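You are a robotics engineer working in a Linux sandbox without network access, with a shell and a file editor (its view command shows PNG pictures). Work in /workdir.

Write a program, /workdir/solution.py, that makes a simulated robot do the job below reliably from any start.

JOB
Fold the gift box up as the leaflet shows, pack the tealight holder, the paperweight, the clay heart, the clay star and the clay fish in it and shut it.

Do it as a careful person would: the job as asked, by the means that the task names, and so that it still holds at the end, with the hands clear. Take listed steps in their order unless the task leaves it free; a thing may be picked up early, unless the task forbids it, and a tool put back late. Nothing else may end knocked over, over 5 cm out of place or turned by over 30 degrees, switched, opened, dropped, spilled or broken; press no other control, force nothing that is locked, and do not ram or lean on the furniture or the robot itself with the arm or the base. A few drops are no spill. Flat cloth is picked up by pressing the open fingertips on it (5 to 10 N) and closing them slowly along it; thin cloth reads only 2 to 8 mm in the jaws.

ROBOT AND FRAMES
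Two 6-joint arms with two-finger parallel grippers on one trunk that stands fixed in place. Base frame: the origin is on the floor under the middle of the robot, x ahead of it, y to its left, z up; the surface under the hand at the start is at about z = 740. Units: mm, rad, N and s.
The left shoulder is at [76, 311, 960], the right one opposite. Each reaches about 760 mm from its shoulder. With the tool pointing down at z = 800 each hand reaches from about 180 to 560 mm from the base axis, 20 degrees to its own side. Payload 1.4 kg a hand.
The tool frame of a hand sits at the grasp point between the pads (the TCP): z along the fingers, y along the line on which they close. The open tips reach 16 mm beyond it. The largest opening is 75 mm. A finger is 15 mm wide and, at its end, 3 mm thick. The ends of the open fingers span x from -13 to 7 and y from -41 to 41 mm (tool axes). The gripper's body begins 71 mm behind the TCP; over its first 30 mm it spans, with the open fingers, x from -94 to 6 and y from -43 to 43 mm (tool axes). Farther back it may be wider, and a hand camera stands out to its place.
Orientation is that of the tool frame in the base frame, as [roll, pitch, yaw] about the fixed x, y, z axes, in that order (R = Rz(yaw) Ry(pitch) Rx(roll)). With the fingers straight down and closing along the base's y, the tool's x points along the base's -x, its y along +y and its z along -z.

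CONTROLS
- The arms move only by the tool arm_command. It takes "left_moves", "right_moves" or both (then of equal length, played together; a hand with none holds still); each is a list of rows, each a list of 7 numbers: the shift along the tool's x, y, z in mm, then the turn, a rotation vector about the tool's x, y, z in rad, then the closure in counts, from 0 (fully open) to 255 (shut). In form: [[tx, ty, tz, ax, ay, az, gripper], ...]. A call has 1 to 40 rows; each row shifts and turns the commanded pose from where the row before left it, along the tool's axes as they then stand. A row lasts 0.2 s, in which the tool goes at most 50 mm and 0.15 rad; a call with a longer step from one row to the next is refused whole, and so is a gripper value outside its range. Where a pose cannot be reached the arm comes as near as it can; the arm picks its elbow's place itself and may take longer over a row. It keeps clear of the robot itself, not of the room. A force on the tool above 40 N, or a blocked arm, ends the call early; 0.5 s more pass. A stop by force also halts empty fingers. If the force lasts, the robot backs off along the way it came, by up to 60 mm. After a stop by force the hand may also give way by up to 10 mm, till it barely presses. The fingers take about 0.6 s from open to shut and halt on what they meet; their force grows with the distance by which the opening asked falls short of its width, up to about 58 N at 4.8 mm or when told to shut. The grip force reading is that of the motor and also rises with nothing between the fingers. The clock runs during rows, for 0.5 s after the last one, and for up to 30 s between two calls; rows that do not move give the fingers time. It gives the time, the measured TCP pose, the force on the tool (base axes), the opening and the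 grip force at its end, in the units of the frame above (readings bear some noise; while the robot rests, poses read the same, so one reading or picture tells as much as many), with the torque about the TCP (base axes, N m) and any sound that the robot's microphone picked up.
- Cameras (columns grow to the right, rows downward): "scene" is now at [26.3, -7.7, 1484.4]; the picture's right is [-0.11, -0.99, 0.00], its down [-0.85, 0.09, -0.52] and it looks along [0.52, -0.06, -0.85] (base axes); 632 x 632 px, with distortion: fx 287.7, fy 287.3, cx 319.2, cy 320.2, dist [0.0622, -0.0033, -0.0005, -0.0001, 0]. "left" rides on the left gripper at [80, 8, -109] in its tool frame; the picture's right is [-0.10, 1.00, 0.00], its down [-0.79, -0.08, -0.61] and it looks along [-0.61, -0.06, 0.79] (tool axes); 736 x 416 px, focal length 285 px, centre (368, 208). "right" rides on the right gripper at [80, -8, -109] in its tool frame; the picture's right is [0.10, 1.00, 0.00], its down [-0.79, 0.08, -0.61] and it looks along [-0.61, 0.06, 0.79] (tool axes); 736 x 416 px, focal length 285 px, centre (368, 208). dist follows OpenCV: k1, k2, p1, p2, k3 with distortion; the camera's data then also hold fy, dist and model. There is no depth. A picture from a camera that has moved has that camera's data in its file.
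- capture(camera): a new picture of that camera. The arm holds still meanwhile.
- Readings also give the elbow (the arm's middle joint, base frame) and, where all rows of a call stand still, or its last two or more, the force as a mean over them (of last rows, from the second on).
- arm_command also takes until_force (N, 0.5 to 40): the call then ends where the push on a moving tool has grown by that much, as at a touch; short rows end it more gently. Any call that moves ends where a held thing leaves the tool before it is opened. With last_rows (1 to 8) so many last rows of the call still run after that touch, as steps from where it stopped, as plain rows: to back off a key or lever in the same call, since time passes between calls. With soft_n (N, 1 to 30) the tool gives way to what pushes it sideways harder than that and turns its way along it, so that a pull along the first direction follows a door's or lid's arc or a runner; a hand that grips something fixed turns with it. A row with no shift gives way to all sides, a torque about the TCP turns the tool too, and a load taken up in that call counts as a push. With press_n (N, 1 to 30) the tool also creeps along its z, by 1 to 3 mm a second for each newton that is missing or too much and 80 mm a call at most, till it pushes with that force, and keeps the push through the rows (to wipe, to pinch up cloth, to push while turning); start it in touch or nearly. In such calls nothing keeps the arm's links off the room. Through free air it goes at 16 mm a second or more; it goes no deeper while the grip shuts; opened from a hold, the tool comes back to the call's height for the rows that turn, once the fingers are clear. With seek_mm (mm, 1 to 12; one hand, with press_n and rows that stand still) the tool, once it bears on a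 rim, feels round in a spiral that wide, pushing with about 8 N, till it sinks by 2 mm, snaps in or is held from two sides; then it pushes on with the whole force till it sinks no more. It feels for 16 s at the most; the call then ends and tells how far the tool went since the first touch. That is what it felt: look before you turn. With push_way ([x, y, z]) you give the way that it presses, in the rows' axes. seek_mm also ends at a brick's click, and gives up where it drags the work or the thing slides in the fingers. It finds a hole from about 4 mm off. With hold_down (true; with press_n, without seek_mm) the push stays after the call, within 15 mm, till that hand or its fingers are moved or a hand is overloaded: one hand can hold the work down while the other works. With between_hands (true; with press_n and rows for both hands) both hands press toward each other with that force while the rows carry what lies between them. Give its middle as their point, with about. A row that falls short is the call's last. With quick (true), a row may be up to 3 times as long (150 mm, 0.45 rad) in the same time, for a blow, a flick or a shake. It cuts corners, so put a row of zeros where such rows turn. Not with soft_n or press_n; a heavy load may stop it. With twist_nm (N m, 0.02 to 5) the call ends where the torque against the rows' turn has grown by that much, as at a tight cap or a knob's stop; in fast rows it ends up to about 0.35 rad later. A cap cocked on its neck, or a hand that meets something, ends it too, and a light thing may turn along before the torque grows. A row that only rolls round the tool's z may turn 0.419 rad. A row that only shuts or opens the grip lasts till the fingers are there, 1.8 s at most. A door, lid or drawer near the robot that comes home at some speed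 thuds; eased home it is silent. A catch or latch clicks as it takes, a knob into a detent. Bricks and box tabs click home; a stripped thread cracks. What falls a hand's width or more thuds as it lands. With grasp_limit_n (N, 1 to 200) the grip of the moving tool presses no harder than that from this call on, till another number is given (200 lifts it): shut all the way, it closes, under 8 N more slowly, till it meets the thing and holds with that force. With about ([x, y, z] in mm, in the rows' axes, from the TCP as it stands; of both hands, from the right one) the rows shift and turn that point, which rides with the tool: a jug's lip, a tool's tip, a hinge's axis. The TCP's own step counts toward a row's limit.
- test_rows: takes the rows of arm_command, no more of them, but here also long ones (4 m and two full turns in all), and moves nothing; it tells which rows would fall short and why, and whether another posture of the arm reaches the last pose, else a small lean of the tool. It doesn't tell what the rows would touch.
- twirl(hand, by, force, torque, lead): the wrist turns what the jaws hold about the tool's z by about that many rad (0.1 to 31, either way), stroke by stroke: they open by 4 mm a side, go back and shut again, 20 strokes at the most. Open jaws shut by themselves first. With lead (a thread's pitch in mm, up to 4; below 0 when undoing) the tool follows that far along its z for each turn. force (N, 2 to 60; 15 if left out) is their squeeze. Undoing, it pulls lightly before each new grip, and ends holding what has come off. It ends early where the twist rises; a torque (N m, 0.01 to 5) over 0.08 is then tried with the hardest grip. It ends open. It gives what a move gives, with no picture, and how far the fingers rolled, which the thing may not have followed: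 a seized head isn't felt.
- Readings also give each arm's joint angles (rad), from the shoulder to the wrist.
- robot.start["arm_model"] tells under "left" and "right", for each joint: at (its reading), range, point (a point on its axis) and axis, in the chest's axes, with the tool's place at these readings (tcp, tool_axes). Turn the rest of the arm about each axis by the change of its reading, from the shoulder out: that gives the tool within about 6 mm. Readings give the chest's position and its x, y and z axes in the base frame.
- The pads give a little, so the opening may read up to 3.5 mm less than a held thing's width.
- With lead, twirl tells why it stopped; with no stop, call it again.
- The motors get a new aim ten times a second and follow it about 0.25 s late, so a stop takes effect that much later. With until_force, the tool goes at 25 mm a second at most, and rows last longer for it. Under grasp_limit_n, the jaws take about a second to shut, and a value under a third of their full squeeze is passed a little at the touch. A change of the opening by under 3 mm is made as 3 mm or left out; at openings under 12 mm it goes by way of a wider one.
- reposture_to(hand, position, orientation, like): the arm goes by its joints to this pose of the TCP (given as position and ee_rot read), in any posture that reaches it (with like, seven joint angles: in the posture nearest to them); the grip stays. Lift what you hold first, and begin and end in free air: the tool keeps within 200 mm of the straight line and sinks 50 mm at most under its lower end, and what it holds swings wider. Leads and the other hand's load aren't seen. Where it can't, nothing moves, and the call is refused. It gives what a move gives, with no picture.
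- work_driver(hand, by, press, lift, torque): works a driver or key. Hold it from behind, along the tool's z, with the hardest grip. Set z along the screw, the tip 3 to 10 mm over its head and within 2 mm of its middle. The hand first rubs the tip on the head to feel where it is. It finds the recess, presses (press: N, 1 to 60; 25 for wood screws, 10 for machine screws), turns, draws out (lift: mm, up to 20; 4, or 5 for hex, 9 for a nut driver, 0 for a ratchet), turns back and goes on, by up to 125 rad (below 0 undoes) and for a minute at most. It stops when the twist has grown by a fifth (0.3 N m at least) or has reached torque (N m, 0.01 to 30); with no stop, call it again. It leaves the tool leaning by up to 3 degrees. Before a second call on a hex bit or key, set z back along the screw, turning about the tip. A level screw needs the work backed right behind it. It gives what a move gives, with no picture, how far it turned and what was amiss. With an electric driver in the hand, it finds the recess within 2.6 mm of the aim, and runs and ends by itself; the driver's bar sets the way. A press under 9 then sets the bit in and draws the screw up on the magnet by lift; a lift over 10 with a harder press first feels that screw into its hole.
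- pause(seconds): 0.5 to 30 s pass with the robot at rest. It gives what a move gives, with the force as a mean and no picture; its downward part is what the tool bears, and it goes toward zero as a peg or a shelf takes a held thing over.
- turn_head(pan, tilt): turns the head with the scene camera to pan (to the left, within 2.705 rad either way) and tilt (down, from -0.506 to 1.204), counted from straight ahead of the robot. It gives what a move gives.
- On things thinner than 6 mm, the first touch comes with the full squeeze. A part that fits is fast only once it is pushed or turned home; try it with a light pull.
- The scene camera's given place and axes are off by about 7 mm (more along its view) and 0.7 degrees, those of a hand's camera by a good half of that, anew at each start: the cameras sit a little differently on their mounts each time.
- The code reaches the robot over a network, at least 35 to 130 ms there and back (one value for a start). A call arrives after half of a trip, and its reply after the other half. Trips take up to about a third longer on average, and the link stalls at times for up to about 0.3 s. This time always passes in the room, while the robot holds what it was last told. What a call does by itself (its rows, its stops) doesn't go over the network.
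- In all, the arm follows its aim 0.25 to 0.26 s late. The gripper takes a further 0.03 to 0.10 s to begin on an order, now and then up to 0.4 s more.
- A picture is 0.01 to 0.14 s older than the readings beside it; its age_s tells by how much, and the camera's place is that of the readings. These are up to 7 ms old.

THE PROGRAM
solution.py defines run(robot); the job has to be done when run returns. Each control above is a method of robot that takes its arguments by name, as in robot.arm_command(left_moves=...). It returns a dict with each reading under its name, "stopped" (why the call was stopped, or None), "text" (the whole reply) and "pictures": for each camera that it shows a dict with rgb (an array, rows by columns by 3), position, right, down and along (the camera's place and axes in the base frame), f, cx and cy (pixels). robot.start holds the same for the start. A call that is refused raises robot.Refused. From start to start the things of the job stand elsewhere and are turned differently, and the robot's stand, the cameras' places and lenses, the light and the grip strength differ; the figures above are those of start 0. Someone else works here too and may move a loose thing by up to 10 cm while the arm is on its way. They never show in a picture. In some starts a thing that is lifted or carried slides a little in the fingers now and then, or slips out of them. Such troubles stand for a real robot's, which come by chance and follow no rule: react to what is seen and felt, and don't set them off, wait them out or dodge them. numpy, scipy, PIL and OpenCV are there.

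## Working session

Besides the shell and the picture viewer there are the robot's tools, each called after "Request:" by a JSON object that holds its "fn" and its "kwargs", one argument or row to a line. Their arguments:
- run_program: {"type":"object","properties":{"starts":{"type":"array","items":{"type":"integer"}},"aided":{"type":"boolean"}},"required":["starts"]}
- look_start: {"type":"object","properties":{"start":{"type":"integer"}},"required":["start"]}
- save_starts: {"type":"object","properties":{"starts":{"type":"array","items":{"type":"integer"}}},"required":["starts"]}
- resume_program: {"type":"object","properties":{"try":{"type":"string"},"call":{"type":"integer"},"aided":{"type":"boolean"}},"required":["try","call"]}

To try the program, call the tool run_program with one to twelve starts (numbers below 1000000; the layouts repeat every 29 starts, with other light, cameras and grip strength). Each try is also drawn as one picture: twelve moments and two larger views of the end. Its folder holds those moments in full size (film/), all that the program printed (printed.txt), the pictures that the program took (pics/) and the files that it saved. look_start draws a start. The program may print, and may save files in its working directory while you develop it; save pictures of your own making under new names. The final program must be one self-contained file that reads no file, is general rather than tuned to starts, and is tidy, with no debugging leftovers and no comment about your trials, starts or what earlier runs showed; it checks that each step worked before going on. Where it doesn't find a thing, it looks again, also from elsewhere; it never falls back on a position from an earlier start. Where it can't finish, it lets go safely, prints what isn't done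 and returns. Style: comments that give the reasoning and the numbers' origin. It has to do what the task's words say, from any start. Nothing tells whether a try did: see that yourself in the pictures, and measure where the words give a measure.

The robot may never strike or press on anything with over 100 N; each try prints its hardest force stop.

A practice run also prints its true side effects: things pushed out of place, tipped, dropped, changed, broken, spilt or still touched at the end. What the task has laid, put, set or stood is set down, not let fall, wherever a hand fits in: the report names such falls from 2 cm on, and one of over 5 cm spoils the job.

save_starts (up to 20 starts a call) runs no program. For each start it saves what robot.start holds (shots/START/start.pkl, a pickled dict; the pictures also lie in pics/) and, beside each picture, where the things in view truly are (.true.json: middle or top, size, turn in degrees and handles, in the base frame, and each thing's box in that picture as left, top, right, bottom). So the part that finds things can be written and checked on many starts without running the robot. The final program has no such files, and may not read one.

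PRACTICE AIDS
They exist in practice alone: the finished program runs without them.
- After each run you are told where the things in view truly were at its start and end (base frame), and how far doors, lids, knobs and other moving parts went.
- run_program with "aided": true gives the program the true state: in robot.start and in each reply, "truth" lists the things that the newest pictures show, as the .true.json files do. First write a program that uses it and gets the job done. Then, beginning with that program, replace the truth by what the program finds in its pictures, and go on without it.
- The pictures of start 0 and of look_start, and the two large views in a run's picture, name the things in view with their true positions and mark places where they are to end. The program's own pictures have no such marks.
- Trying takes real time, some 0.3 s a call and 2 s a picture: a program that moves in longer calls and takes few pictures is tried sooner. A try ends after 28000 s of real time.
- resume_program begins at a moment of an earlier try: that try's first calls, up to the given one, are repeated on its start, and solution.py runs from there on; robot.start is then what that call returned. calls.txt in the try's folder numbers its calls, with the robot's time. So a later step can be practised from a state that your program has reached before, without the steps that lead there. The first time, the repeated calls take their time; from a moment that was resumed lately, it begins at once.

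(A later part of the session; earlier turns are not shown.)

```bash
cd /workdir && ls && ls dev runs && wc -l dev/*.py
```

```text
dev
pics
runs
shots
solution.py
start0
tmp
dev:
base.py
core.py
e10.py
e11.py
e2.py
e3.py
e4.py
e5.py
e6.py
e7.py
e8.py
e9.py
film.py
fold.py
job0.py
mk.sh
mont.py
o
see.py
util.py
vis.py

runs:
002_start1
004_start13
005_start18
006_start18
006_start28
007_start18
008_start18
009_start18
010_start18
011_start18
012_start18
013_start18
014_start18
015_start18
016_start18
017_start18
018_start18
019_start18
020_start18
021_start18
   62 dev/base.py
  295 dev/core.py
   15 dev/e10.py
   11 dev/e11.py
   21 dev/e2.py
   25 dev/e3.py
   17 dev/e4.py
   22 dev/e5.py
   17 dev/e6.py
   21 dev/e7.py
   27 dev/e8.py
   17 dev/e9.py
    6 dev/film.py
  103 dev/fold.py
   64 dev/job0.py
   15 dev/mont.py
  217 dev/see.py
   53 dev/util.py
   76 dev/vis.py
 1084 total
```

```bash
cd /workdir && cat dev/core.py
```

```text
from collections import namedtuple

import cv2
import numpy as np
from scipy.optimize import least_squares
from scipy.spatial.transform import Rotation

TABLE = 740.0
HANDS = ("left", "right")
inv = np.linalg.inv


class Trouble(Exception):
    """A step did not work, and trying again did not help."""


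# ---------------------------------------------------------------- geometry

def turn(vector):
    return Rotation.from_rotvec(np.asarray(vector, float)).as_matrix()


def turn_of(matrix):
    return Rotation.from_matrix(matrix[:3, :3]).as_rotvec()


def about(axis, degrees):
    return turn(np.radians(degrees) * np.eye(3)["xyz".index(axis)])


def frame(axes=np.eye(3), origin=(0, 0, 0)):
    pose = np.eye(4)
    pose[:3, :3] = axes
    pose[:3, 3] = origin
    return pose


def small(x):
    return frame(turn(x[3:6]), x[:3])


def carry(pose, points):
    return np.asarray(points, float) @ pose[:3, :3].T + pose[:3, 3]


def unit(vector):
    vector = np.asarray(vector, float)
    return vector / np.linalg.norm(vector, axis=-1, keepdims=True)


def on_table(x, y, yaw):
    return frame(turn([0, 0, yaw]), [x, y, TABLE])


def yaw_of(pose):
    return np.arctan2(pose[1, 0], pose[0, 0])


def between(a, b, share):
    return frame(a[:3, :3] @ turn(share * turn_of(a[:3, :3].T @ b[:3, :3])),
                 a[:3, 3] + share * (b[:3, 3] - a[:3, 3]))


def stance(facing, lean_x=0.0, lean_y=0.0):
    """Tool axes with the fingers down and the tool's x toward the azimuth `facing`;
    the wrist then leans toward +x and +y by the given degrees."""
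    return about("y", lean_x) @ about("x", -lean_y) @ about("z", facing) @ np.diag([1.0, -1.0, -1.0])


# -------------------------------------------------------------------- arms

# The fingertip as the hand cameras show it (tool axes): 11 mm wide, 2.7 mm thick.
TIP_FRONT, TIP_BACK, TIP_Z, TIP_THICK = 6.5, -4.8, 14.8, 2.7
OPEN = 75.0


def hand_balls(opening):
    """Balls (x, y, z, radius; tool axes) that cover a hand, measured in the other hand's pictures."""
    finger = np.array([(1, 1.5, 9, 6), (-3, 3, -4, 10), (-9, 6, -22, 16), (-10, 14, -44, 18), (-38, 14, -47, 17),
                       (-8, 16, -62, 18), (-41, 16, -62, 18), (-74, 16, -62, 18)]) + [0, opening / 2, 0, 0]
    body = [(x, y, -76, 21) for x in (-76, -44, -12) for y in (-25, 25)] \
        + [(-44, 0, z, 34) for z in (-105, -135, -165, -195)] \
        + [(x, 0, -122, 9) for x in (5, 25, 45, 65)] + [(87, 0, -121, 23)]
    return np.vstack([finger, finger * [1, -1, 1, 1], body])


def apart(a, b):
    """The least distance between two sets of balls."""
    return (np.linalg.norm(a[:, None, :3] - b[:, :3], axis=2) - a[:, 3:] - b[:, 3]).min()


# One row's aim: the tool's true pose, the opening, and the push (N, and N mm about the TCP).
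Aim = namedtuple("Aim", "pose opening push")


class Arm:
    """One arm: the maker's kinematics, and corrections fitted to the hand camera's pictures."""

    JOINTS = [0, 1, 3, 4, 5, 6]      # the third reading belongs to no joint
    # Expected size of each correction: joint zeros, base shift and turn, camera
    # shift and turn, sag per N m of gravity, and play.
    SPREAD = np.r_[.02, .015, .015, .06, .04, .05, [12] * 3, [.012] * 3, [3] * 3, [.005] * 3,
                   .0001, .0006, .0006, .0015, .0015, .0001, [.001] * 6]
    STIFFNESS = np.array([80, 80, 80, 10, 10, 10.])      # N m a rad, from pressing on the table
    LEAD = 112                       # mm; an aim much farther ahead counts as a blocked arm
    USUAL = np.r_[[0] * 18, 0, .0004, .0004, .0036, .0022, 0, 0, 0, 0, .002, .002, 0]

    def __init__(self, start, name):
        self.name = name
        self.side = 1 if name == "left" else -1
        model = start["arm_model"][name]
        chest = frame(np.array(start["chest axes"]).T, start["chest position"])
        self.at, self.limits, points, axes = (np.array(model[key], float)[self.JOINTS]
                                              for key in ("at", "range", "point", "axis"))
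        self.points, self.axes = carry(chest, points), unit(axes) @ chest[:3, :3].T
        self.tool = chest @ frame(turn(turn_of(np.array(model["tool_axes"]).T)), model["tcp"])
        s = self.side
        self.given_mount = frame(turn(turn_of(np.array([[-.0975 * s, -.787, -.6092],
                                                        [.9952, -.0771 * s, -.0596 * s],
                                                        [0, -.6121, .7907]]))), [80.15, 7.8 * s, -109.3])
        self.fix = self.USUAL.copy()
        self.read(start)
        self.command = self.reading
        self.aim = self.pose
        self.aim_joints = self.joints
        self.opening = self.gap
        self.push = np.zeros(6)

    def read(self, reply):
        self.joints = np.array(reply[self.name + "_joint angles"], float)[self.JOINTS]
        self.reading = frame(Rotation.from_euler("xyz", reply[self.name + "_ee_rot"]).as_matrix(),
                             reply[self.name + "_position"])
        self.gap = reply[self.name + "_finger_gap"]
        self.force = np.array(reply[self.name + "_ft_force"], float)

    def chain(self, joints):
        """The tool's pose by the maker's model, with each joint's place and axis."""
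        pose, points, axes = np.eye(4), [], []
        for point, axis, r in zip(self.points, self.axes, turn(self.axes * (joints - self.at)[:, None])):
            points.append(pose[:3, :3] @ point + pose[:3, 3])
            axes.append(pose[:3, :3] @ axis)
            pose = pose @ frame(r, point - r @ point)
        return pose @ self.tool, np.array(points), np.array(axes)

    def gravity(self, joints):
        """Gravity's torque on each joint (N m), from rough link masses."""
        tool, p, axes = self.chain(joints)
        centres = np.array([p[0], (p[1] + p[2]) / 2, (p[2] + p[3]) / 2, p[4], p[5], (p[5] + tool[:3, 3]) / 2])
        weights = np.triu(np.tile(9.81e-3 * np.array([0, 1.4, 1.0, .45, .4, .7]), (6, 1)))
        levers = weights @ centres - weights.sum(1)[:, None] * p
        return levers[:, 0] * axes[:, 1] - levers[:, 1] * axes[:, 0]

    def bend(self, joints, fix, torque=None):
        torque = self.gravity(joints) if torque is None else torque
        return fix[:6] + fix[18:24] * torque + fix[24:30] * np.tanh(torque / .1)

    def seat(self, fix):
        return frame(origin=self.points[0]) @ small(fix[6:12]) @ frame(origin=-self.points[0])

    def true_pose(self, joints, fix=None, torque=None):
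        fix = self.fix if fix is None else fix
        return self.seat(fix) @ self.chain(joints + self.bend(joints, fix, torque))[0]

    @property
    def pose(self):
        """Where the tool truly is. The pose reading is finer than the joint readings."""
        return self.true_pose(self.joints) @ inv(self.chain(self.joints)[0]) @ self.reading

    @property
    def mount(self):
        return self.given_mount @ small(self.fix[12:18])

    def solve(self, goal, seed=None):
        """Joint readings at which the tool truly is at goal, and by how many mm they miss it."""
        joints = np.array([0, .8, 1.3, .8, 1.57, 0]) if seed is None else seed.copy()
        goal = inv(self.seat(self.fix)) @ goal
        for step in range(50):
            if step < 3 or step % 4 == 0:
                bend = self.bend(joints, self.fix)
            tool, points, axes = self.chain(joints + bend)
            miss = np.r_[goal[:3, 3] - tool[:3, 3], 200 * turn_of(goal[:3, :3] @ tool[:3, :3].T)]
            if np.linalg.norm(miss) < .03:
                break
            slope = np.vstack([np.cross(axes, tool[:3, 3] - points).T, 200 * axes.T])
            change = np.linalg.solve(slope.T @ slope + 10 * np.eye(6), slope.T @ miss)
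            joints = np.clip(joints + change * min(1, .4 / np.abs(change).max()), *self.limits.T)
        return joints, np.linalg.norm(miss)

    def wind_up(self, joints, push):
        """How far the joints' aims must lead for the soft arm to give that push."""
        tool, points, axes = self.chain(joints)
        torque = np.cross(axes, tool[:3, 3] - points) @ push[:3] + axes @ push[3:]
        lead = torque / 1000 / self.STIFFNESS
        return lead * min(1, self.LEAD / (np.linalg.norm(lead @ np.cross(axes, tool[:3, 3] - points)) + 1e-9))

    def balls(self, joints, opening):
        """Balls that cover the hand, the wrist and the forearm."""
        tool, p, _ = self.chain(joints + self.bend(joints, self.fix))
        hand = hand_balls(opening)
        arm = [p[2] + s * (p[3] - p[2]) for s in np.linspace(0, 1, 7)] + [p[4], (p[3] + p[4]) / 2]
        centres = carry(self.seat(self.fix), np.vstack([carry(tool, hand[:, :3]), arm]))
        return np.c_[centres, np.r_[hand[:, 3], [50] * 9]]

    def room(self, goal, seed=None):
        """How many rad the joints keep from their limits and from a stretched elbow at goal."""
        joints, miss = self.solve(goal, seed)
        if miss > .5:
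            return -miss / 200
        return min((joints - self.limits[:, 0]).min(), (self.limits[:, 1] - joints).min(), joints[2] - .3)


def closure(opening):
    return float(np.clip(255 * (1 - opening / OPEN), 0, 255))


class Rig:
    """Moves the hands through true poses and keeps the readings."""

    def __init__(self, robot):
        self.robot = robot
        self.arms = {name: Arm(robot.start, name) for name in HANDS}
        self.left, self.right = self.arms["left"], self.arms["right"]
        self.reply = robot.start
        self.log = []  # DEV

    def take(self, reply):
        self.reply = reply
        for arm in self.arms.values():
            arm.read(reply)
        odd = [l for l in reply["text"].split("\n") if not l.startswith(("time", "left_", "right_", "chest", "head", "left joints", "right joints", "stops so", "stopped in"))]  # DEV
        if odd or reply["stopped"]: print("  !!", reply["time"], reply["stopped"], odd)  # DEV

    def play(self, tracks, **options):
        """Runs lists of Aims, one list an arm and one Aim a row."""
        length = max(len(track) for track in tracks.values())
        for first in range(0, length, 40):
            moves = {}
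            for arm, track in tracks.items():
                rows = moves[arm.name + "_moves"] = []
                for index in range(first, min(first + 40, length)):
                    arm.aim, arm.opening, arm.push = track[min(index, len(track) - 1)]
                    arm.aim_joints, miss = arm.solve(arm.aim, arm.aim_joints)
                    if miss > 1: print("  !! miss", arm.name, round(miss, 1), arm.aim_joints.round(2))  # DEV
                    step = inv(arm.command) @ arm.chain(arm.aim_joints + arm.wind_up(arm.aim_joints, arm.push))[0]
                    shift, spin = step[:3, 3], turn_of(step)
                    share = min(1, 49 / (np.linalg.norm(shift) + 1e-9), .148 / (np.linalg.norm(spin) + 1e-9))
                    row = share * np.r_[shift, spin]
                    rows.append([*map(float, row), closure(arm.opening)])
                    near = apart(*[a.balls(a.aim_joints, a.opening) for a in self.arms.values()]); self.nearest = min(near, getattr(self, "nearest", 999))  # DEV
                    arm.command = arm.command @ small(row)
            self.take(self.robot.arm_command(**moves, **options))
            if self.reply["stopped"] or "out of reach" in self.reply["text"]:
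                self.fails = getattr(self, "fails", 0) + 1  # DEV
                if self.fails > 2: save(self); raise Trouble("DEV abort")  # DEV
                # The robot's own aim has left ours; it goes on from about where the hand is.
                for arm in self.arms.values() if self.reply['stopped'] else tracks:
                    arm.command, arm.aim, arm.aim_joints, arm.push = arm.reading, arm.pose, arm.joints, np.zeros(6)
                return False
        return True

    @staticmethod
    def track(arm, goals, step=25.0, opening=None):
        """Rows of at most `step` mm from the arm's aim through goals (poses or Aims)."""
        rows, last = [], Aim(arm.aim, arm.opening, arm.push)
        for goal in goals if isinstance(goals, list) else [goals]:
            goal = goal if isinstance(goal, Aim) else Aim(goal, None, np.zeros(6))
            if goal.opening is None:
                goal = goal._replace(opening=last.opening if opening is None else opening)
            way = inv(last.pose) @ goal.pose
            count = int(np.ceil(max(.5, np.linalg.norm(way[:3, 3]) / step, np.linalg.norm(goal.push[:3] - last.push[:3]) / (step / 3),
                                    np.linalg.norm(turn_of(way)) / min(.13, step / 100))))
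            rows += [Aim(between(last.pose, goal.pose, s), goal.opening, last.push + s * (goal.push - last.push))
                     for s in np.arange(1, count + 1) / count]
            last = goal
        return rows

    def move(self, arm, goals, step=25.0, opening=None, **options):
        return self.play({arm: self.track(arm, goals, step, opening)}, **options)

    def grip(self, arm, opening, **options):
        return self.play({arm: [Aim(arm.aim, opening, arm.push)]}, **options)

    def swing(self, arm, goal, floor):
        """Rows to goal by way of the joints, which never meet a limit so; the tool stays above floor."""
        first, last = arm.aim_joints, arm.solve(goal)[0]
        count = int(np.abs(last - first).max() / .12) + 1
        poses = [arm.true_pose(first + (last - first) * i / count) for i in range(1, count)]
        for pose in poses:
            pose[2, 3] = max(pose[2, 3], floor)
        return poses + [goal]

    def picture(self, camera, tag=""):
        reply = self.robot.capture(camera=camera)
        self.log.append((camera, tag, dict(reply, state={a.name: (a.joints, a.reading, a.gap, a.pose) for a in self.arms.values()})))  # DEV
        return reply["pictures"][camera]
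```

```bash
cd /workdir && cat dev/see.py dev/job0.py
```

```text
# ------------------------------------------------------------------ the box

# Box frame: origin under the middle of the floor, y toward the double front wall,
# x toward the far side. All sizes are measured on the flat blank.
CARD = 2.7
SIDE_X, SIDE_EDGE, EAR_Y, EAR_END = 96.5, 147.6, 83.3, 142.5
WALL_Y, TOP_Y, INNER_Y, INNER_EDGE = 86.7, 137.7, 144.5, 192.8
LID_END, FLAP_EDGE, WING_X, WING_EDGE = -300.8, -344.2, 92.3, 135.1

HALF_OUTLINE = [
    [(0, INNER_EDGE), (38, INNER_EDGE)], [(40, 195.8), (69, 195.8)], [(71, INNER_EDGE), (91, INNER_EDGE), (93.8, 145)],
    [(99, EAR_END), (135.6, EAR_END), (145.7, 122.4), (145.7, 84)], [(SIDE_EDGE, 83), (SIDE_EDGE, -83)],
    [(145.7, -84), (145.7, -122.4), (135.6, -EAR_END), (104, -EAR_END)],
    [(109.9, -152), (124, -170), (WING_EDGE, -191.6), (WING_EDGE, -278), (92.7, -294.9)],
    [(87.3, -302), (75.7, FLAP_EDGE), (0, FLAP_EDGE)], [(36, 77.1), (73, 77.1), (73, 81.5), (36, 81.5), (36, 77.1)]]


def blank_outline():
    """Points every 4 mm along the flat blank's outline and slots, with their outward normals."""
    points, normals = [], []
    for line in HALF_OUTLINE:
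        for a, b in zip(np.array(line[:-1], float), np.array(line[1:], float)):
            length = np.linalg.norm(b - a)
            along, count = (b - a) / length, int((length - 3) // 4)
            for i in range(count):
                x, y = a + along * (2 + (i + .5) / count * (length - 4))
                points += [(x, y, CARD), (-x, y, CARD)]
                normals += [(-along[1], along[0], 0), (along[1], along[0], 0)]
    return np.array(points), np.array(normals)


OUTLINE, OUTWARD = blank_outline()


# ----------------------------------------------------------------- pictures

class View:
    """A picture, its lens, and the pose of its camera (columns: right, down, along)."""

    def __init__(self, picture, camera=None):
        self.picture = picture
        axes = np.column_stack([picture[key] for key in ("right", "down", "along")])
        self.camera = frame(turn(turn_of(axes)), picture["position"]) if camera is None else camera
        self.rgb = cv2.GaussianBlur(picture["rgb"].astype(np.float32), (0, 0), .7)
        red, blue = self.rgb[..., 0], self.rgb[..., 2]
        # Brown card is warm and the blue table cold, whatever the light.
        self.warmth = (red - blue) / (red + blue + 60)
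        self.brown = red - .6 * blue

    def pixels(self, points, camera=None):
        camera, lens = self.camera if camera is None else camera, self.picture
        d = (points - camera[:3, 3]) @ camera[:3, :3]
        depth = np.maximum(d[..., 2], 1)
        x, y = d[..., 0] / depth, d[..., 1] / depth
        if "dist" in lens:
            k1, k2, p1, p2, k3 = lens["dist"]
            r = np.minimum(x * x + y * y, 4)
            grow = 1 + r * (k1 + r * (k2 + r * k3))
            x, y = (x * grow + 2 * p1 * x * y + p2 * (r + 2 * x * x),
                    y * grow + 2 * p2 * x * y + p1 * (r + 2 * y * y))
        return np.stack([lens["f"] * x + lens["cx"], lens.get("fy", lens["f"]) * y + lens["cy"]], -1) - .5

    def normals(self, points, along, outward, camera=None):
        """Pixels of edge points and the edges' outward normals in the picture."""
        at = self.pixels(points, camera)
        tangent = self.pixels(points + along, camera) - at
        normal = unit(np.c_[tangent[:, 1], -tangent[:, 0]] + 1e-9)
        return at, normal * np.where(np.sum(normal * (self.pixels(points + outward, camera) - at), 1) < 0, -1, 1)[:, None]


def sample(image, pixels):
    """The image at these pixels (rows by columns by 2); NaN outside it."""
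    pixels = np.clip(pixels, -9, 9999).astype(np.float32)
    return cv2.remap(image, pixels[..., 0], pixels[..., 1], cv2.INTER_LINEAR, borderValue=(np.nan,) * 3)


def peak(values, index):
    """The fraction of a step by which each row's true peak lies beside index."""
    rows = np.arange(len(index))
    a, b, c = values[rows, index - 1], values[rows, index], values[rows, index + 1]
    return np.clip(.5 * (a - c) / np.minimum(a - 2 * b + c, -1e-6), -1, 1)


def outline_edges(view, camera, reach):
    """Where card meets table within reach (pixels) of the outline, for a camera pose in the box frame."""
    at, normal = view.normals(OUTLINE, np.cross([0, 0, 1], OUTWARD), OUTWARD, camera)
    steps = np.arange(-reach - 3, reach + 3.1, .5)
    line = at[:, None] + normal[:, None] * steps[:, None]
    warmth, brown = sample(view.warmth, line), sample(view.brown, line)
    inside, outside = warmth[:, :-12], np.minimum(warmth[:, 12:], warmth[:, 9:-3])
    slope, steps = np.nan_to_num(brown[:, 4:-8] - brown[:, 8:-4]), steps[6:-6]
    score = slope * (inside > .03) * (outside < 0) * (inside - outside > .13) * (1 - .3 * np.abs(steps) / reach)
    best = np.clip(score.argmax(1), 1, len(steps) - 2)
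    return at + normal * (steps[best] + .5 * peak(slope, best))[:, None], normal, score.max(1) > 6


def fit_outline(view, camera, reaches):
    """The camera's pose in the box frame from the flat blank's outline.
    Returns it with its 6 x 6 weight, the number of edge points that agree and their scatter."""
    scale = np.array([30, 30, 30, .1, .1, .1])
    for reach in reaches:
        edges, normal, found = outline_edges(view, camera, reach)
        if found.sum() < 30:
            return camera, None, 0, 9.0
        fit = least_squares(lambda x: np.r_[np.sum((view.pixels(OUTLINE[found], camera @ small(x)) - edges[found])
                                                   * normal[found], 1), x / scale],
                            np.zeros(6), loss="cauchy", f_scale=max(.5, reach / 6), x_scale=scale, max_nfev=15)
        camera = camera @ small(fit.x)
    good = fit.fun[:-6][np.abs(fit.fun[:-6]) < 1.2]
    return camera, fit.jac.T @ fit.jac, len(good), float(np.sqrt(np.mean(good ** 2))) if len(good) else 9.0


def search_outline(view, camera, degrees):
    """The camera's pose in the box frame when it may be turned by that many degrees from the one given."""
    inside, outside = (np.nan_to_num(cv2.GaussianBlur(m.astype(np.float32), (0, 0), 3))
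                       for m in (view.warmth > .06, view.warmth < -.06))
    grid = np.radians(np.arange(-degrees, degrees + .1, 1.5))
    tries = [camera @ frame(turn([a, b, c])) for a in grid for b in grid for c in grid[::2]]
    a, b = (np.array([view.pixels(OUTLINE[::3] + d * OUTWARD[::3], c) for c in tries]) for d in (-7, 7))
    score = np.nan_to_num(sample(inside, a) * sample(outside, b)).sum(1)
    fits = [fit_outline(view, tries[i], (20, 12, 6, 3, 3)) for i in np.argsort(-score)[:12:3]]
    return max(fits, key=lambda fit: fit[2] / (fit[3] + .15))


def table_map(view, image, xs, ys, z=TABLE):
    """The image laid onto the level z: rows along xs, columns along ys."""
    x, y = np.meshgrid(xs, ys, indexing="ij")
    return sample(image, view.pixels(np.stack([x, y, np.full_like(x, z)], -1)))


def find_blank(view):
    """The flat blank's pose by the scene camera's given pose, and that camera's true pose beside it."""
    cell = 4.0
    xs, ys = np.arange(-200, 1200, cell), np.arange(-800, 900, cell)
    warmth = np.nan_to_num(table_map(view, view.warmth, xs, ys))
    level = np.clip(warmth / .08, -1, 1).astype(np.float32)
    best, half = (-np.inf,), 100
    for yaw in np.radians(np.arange(-180, 180, 3)):
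        pattern = np.zeros((2 * half + 1,) * 2, np.float32)
        for offset, value in ((-20, 1), (-7, 1), (7, -1), (20, -1)):
            cells = np.round((OUTLINE + offset * OUTWARD) @ turn([0, 0, yaw]).T / cell).astype(int) + half
            np.add.at(pattern, (cells[:, 0], cells[:, 1]), value)
        _, score, _, (column, row) = cv2.minMaxLoc(cv2.matchTemplate(level, pattern, cv2.TM_CCORR))
        best = max(best, (score, xs[row + half], ys[column + half], yaw))
    camera, _, count, scatter = fit_outline(view, inv(on_table(*best[1:])) @ view.camera, (8, 5, 3, 3))
    if count < 200 or scatter > .5:
        return None
    seen = view.camera @ inv(camera)
    box = on_table(seen[0, 3], seen[1, 3], yaw_of(seen))
    return box, box @ camera


def finger_outline(gap):
    """Points and directions along both fingertips' outlines, as a hand camera sees them."""
    corners = np.array([(TIP_FRONT, 6.0, -3.5), (TIP_FRONT, TIP_THICK, TIP_Z), (TIP_FRONT, 0, TIP_Z),
                        (TIP_BACK, 0, TIP_Z + .2), (-27.7, 0, -13.4)]) + [0, gap / 2, 0]
    shares = (np.linspace(.05, .9, 14), np.linspace(.3, .7, 5), np.linspace(.2, .8, 6), np.linspace(.1, .8, 12))
    points = np.vstack([a + np.outer(s, b - a) for a, b, s in zip(corners, corners[1:], shares)])
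    along = np.vstack([np.tile(unit(b - a), (len(s), 1)) for a, b, s in zip(corners, corners[1:], shares)])
    return np.vstack([points, points * [1, -1, 1]]), np.vstack([along, along * [-1, 1, -1]])


def finger_edges(views, mount, gap):
    """The fingertips' outlines. They stand still in a hand's pictures, so the median shows them best."""
    grey = np.log(np.median([view.picture["rgb"].mean(2) for view in views], 0) + 10).astype(np.float32)
    points, along = finger_outline(gap)
    at = views[0].pixels(points, mount)
    tangent = views[0].pixels(points + along, mount) - at
    normal = unit(np.c_[-tangent[:, 1], tangent[:, 0]])
    shifts = np.stack(np.meshgrid(*[np.arange(-24, 25.)] * 2), -1).reshape(-1, 1, 2)
    steps = np.arange(-3.5, 3.6, .25)
    for finger in np.split(np.arange(len(points)), 2):
        here, out = at[finger], 1.5 * normal[finger]
        contrast = np.minimum(sample(grey, here + shifts + out) - sample(grey, here + shifts - out), .7)
        here = here + shifts[np.nan_to_num(contrast).sum(1).argmax()]
        light = np.exp(sample(grey, here[:, None] + normal[finger][:, None] * steps[:, None]))
        rise = light[:, 4:] - light[:, :-4]
        weight = np.maximum(rise - .5 * rise.max(1, keepdims=True), 0) + 1e-9
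        at[finger] = here + normal[finger] * (weight @ steps[2:-2] / weight.sum(1))[:, None]
    return points, at, normal


class Sighting:
    """One true pose of a hand camera, with the readings at that moment."""

    def __init__(self, arm, camera, weight):
        self.joints, self.torque = arm.joints, arm.gravity(arm.joints)
        self.rounding = inv(arm.chain(arm.joints)[0]) @ arm.reading
        self.camera = camera
        # Edge points err by 0.5 px as they share their errors; the joints' play adds 0.4 mm and 0.1 degrees.
        spread = inv(weight) * .5 ** 2 + np.diag(np.square([.4] * 3 + [.0018] * 3))
        self.whiten = inv(np.linalg.cholesky(spread))

    def miss(self, arm, fix):
        way = inv(self.camera) @ arm.true_pose(self.joints, fix, self.torque) @ self.rounding \
            @ arm.given_mount @ small(fix[12:18])
        return self.whiten @ np.r_[way[:3, 3], turn_of(way)]


def fit_arm(arm, sightings, view=None, fingers=None):
    """Fits the arm's corrections; returns each sighting's miss in standard deviations."""
    def misses(x):
        fix = arm.USUAL + x * arm.SPREAD
        parts = [s.miss(arm, fix) for s in sightings]
        if fingers is not None:
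            points, edges, normal = fingers
            parts.append(np.sum((view.pixels(points, arm.given_mount @ small(fix[12:18])) - edges) * normal, 1) / .8)
        # Soft bounds keep one bad picture from spoiling the fit.
        r = np.concatenate(parts)
        return np.r_[r / (1 + (r / 4) ** 2) ** .25, x]

    fit = least_squares(misses, (arm.fix - arm.USUAL) / arm.SPREAD, max_nfev=20, ftol=1e-4)
    arm.fix = arm.USUAL + fit.x * arm.SPREAD
    arm.aim = arm.true_pose(arm.aim_joints)
    return np.array([np.sqrt(np.mean(s.miss(arm, arm.fix) ** 2)) for s in sightings])


class Job(Rig):
    def park(self, *arms):
        """Takes hands up and out to the sides, clear of the box and of the scene camera's view."""
        tracks = {}
        for arm in arms:
            above = arm.aim.copy()
            above[2, 3] = max(above[2, 3], TABLE + 130)
            goal = frame(stance(180 + 30 * arm.side), [290, 500 * arm.side, TABLE + 200])
            tracks[arm] = self.track(arm, [above] + self.swing(arm, goal, above[2, 3])[1:] + [goal], 40)
        self.play(tracks)

    def survey(self):
        self.park(self.left, self.right)
        for pan, tilt in ((0, 1.0), (0, .85), (.25, 1.0), (-.25, 1.0)):
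            self.take(self.robot.turn_head(pan=pan, tilt=tilt))
            found = find_blank(View(self.picture("scene")))
            if found:
                self.box, self.scene_camera = found
                return
        raise Trouble("the flat blank is not in sight")

    def viewpoints(self, arm):
        """Poses over the blank that differ as much as they can in the joints, in the order of a short tour."""
        s, poses, joints = arm.side, [], []
        for facing in np.arange(180 - 120, 180 + 121, 30):
            for lean_x, lean_y in ((0, 0), (-25, 0), (0, 30 * s), (-20, 25 * s), (10, 15 * s), (-10, -15 * s)):
                for target, height in (((-30, 60 * s - 40), 110), ((30, 130 * s - 70), 90), ((20, -30), 140)):
                    axes = self.box[:3, :3] @ stance(facing, lean_x, lean_y)
                    # The target lies a little beyond the fingertips in the picture.
                    sight, camera = axes @ [-.42, 0, .91], axes @ arm.given_mount[:3, 3]
                    spot = carry(self.box, [*target, 0])
                    pose = frame(axes, spot + sight * (height + camera[2]) / sight[2] - camera)
                    if sight[2] < -.6 and pose[0, 3] > 250 and carry(pose, [-94, 0, -70])[0] < self.box[0, 3] + 150 \
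                            and arm.room(pose) > .2:
                        poses.append(pose)
                        joints.append(arm.solve(pose)[0])
        joints = np.array(joints) * [2, 2, 1.5, 1.5, 2, .8]
        chosen = [int(np.linalg.norm(joints - joints.mean(0), axis=1).argmin())]
        while len(chosen) < 10:
            chosen.append(int(np.linalg.norm(joints[:, None] - joints[chosen], axis=2).min(1).argmax()))
        tour = [chosen.pop(0)]
        while chosen:
            tour.append(chosen.pop(int(np.linalg.norm(joints[chosen] - joints[tour[-1]], axis=1).argmin())))
        return [poses[i] for i in tour]

    def calibrate(self, arm):
        """The readings are off by degrees, but the blank's outline tells the hand camera's true pose."""
        sightings, views = [], []
        self.grip(arm, OPEN)
        for pose in self.viewpoints(arm):
            self.move(arm, self.swing(arm, pose, TABLE + 90), 45)
            view = View(self.picture(arm.name))
            guess = inv(self.box) @ arm.pose @ arm.mount
            camera, weight, count, scatter = search_outline(view, guess, 9 if len(sightings) < 1 else 4.5)
            print(arm.name, count, round(scatter, 2), (camera[:3, 3] - guess[:3, 3]).round(1))  # DEV
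            views.append(view)
            if count >= 70 and scatter < .35:
                sightings.append(Sighting(arm, self.box @ camera, weight))
                fit_arm(arm, sightings)
        misses = fit_arm(arm, sightings, views[0], finger_edges(views, arm.given_mount, OPEN))
        print(misses.round(1), np.degrees(arm.fix[:6]).round(1), arm.fix[6:9].round(1), arm.fix[12:15].round(1))  # DEV
        self.park(arm)
```

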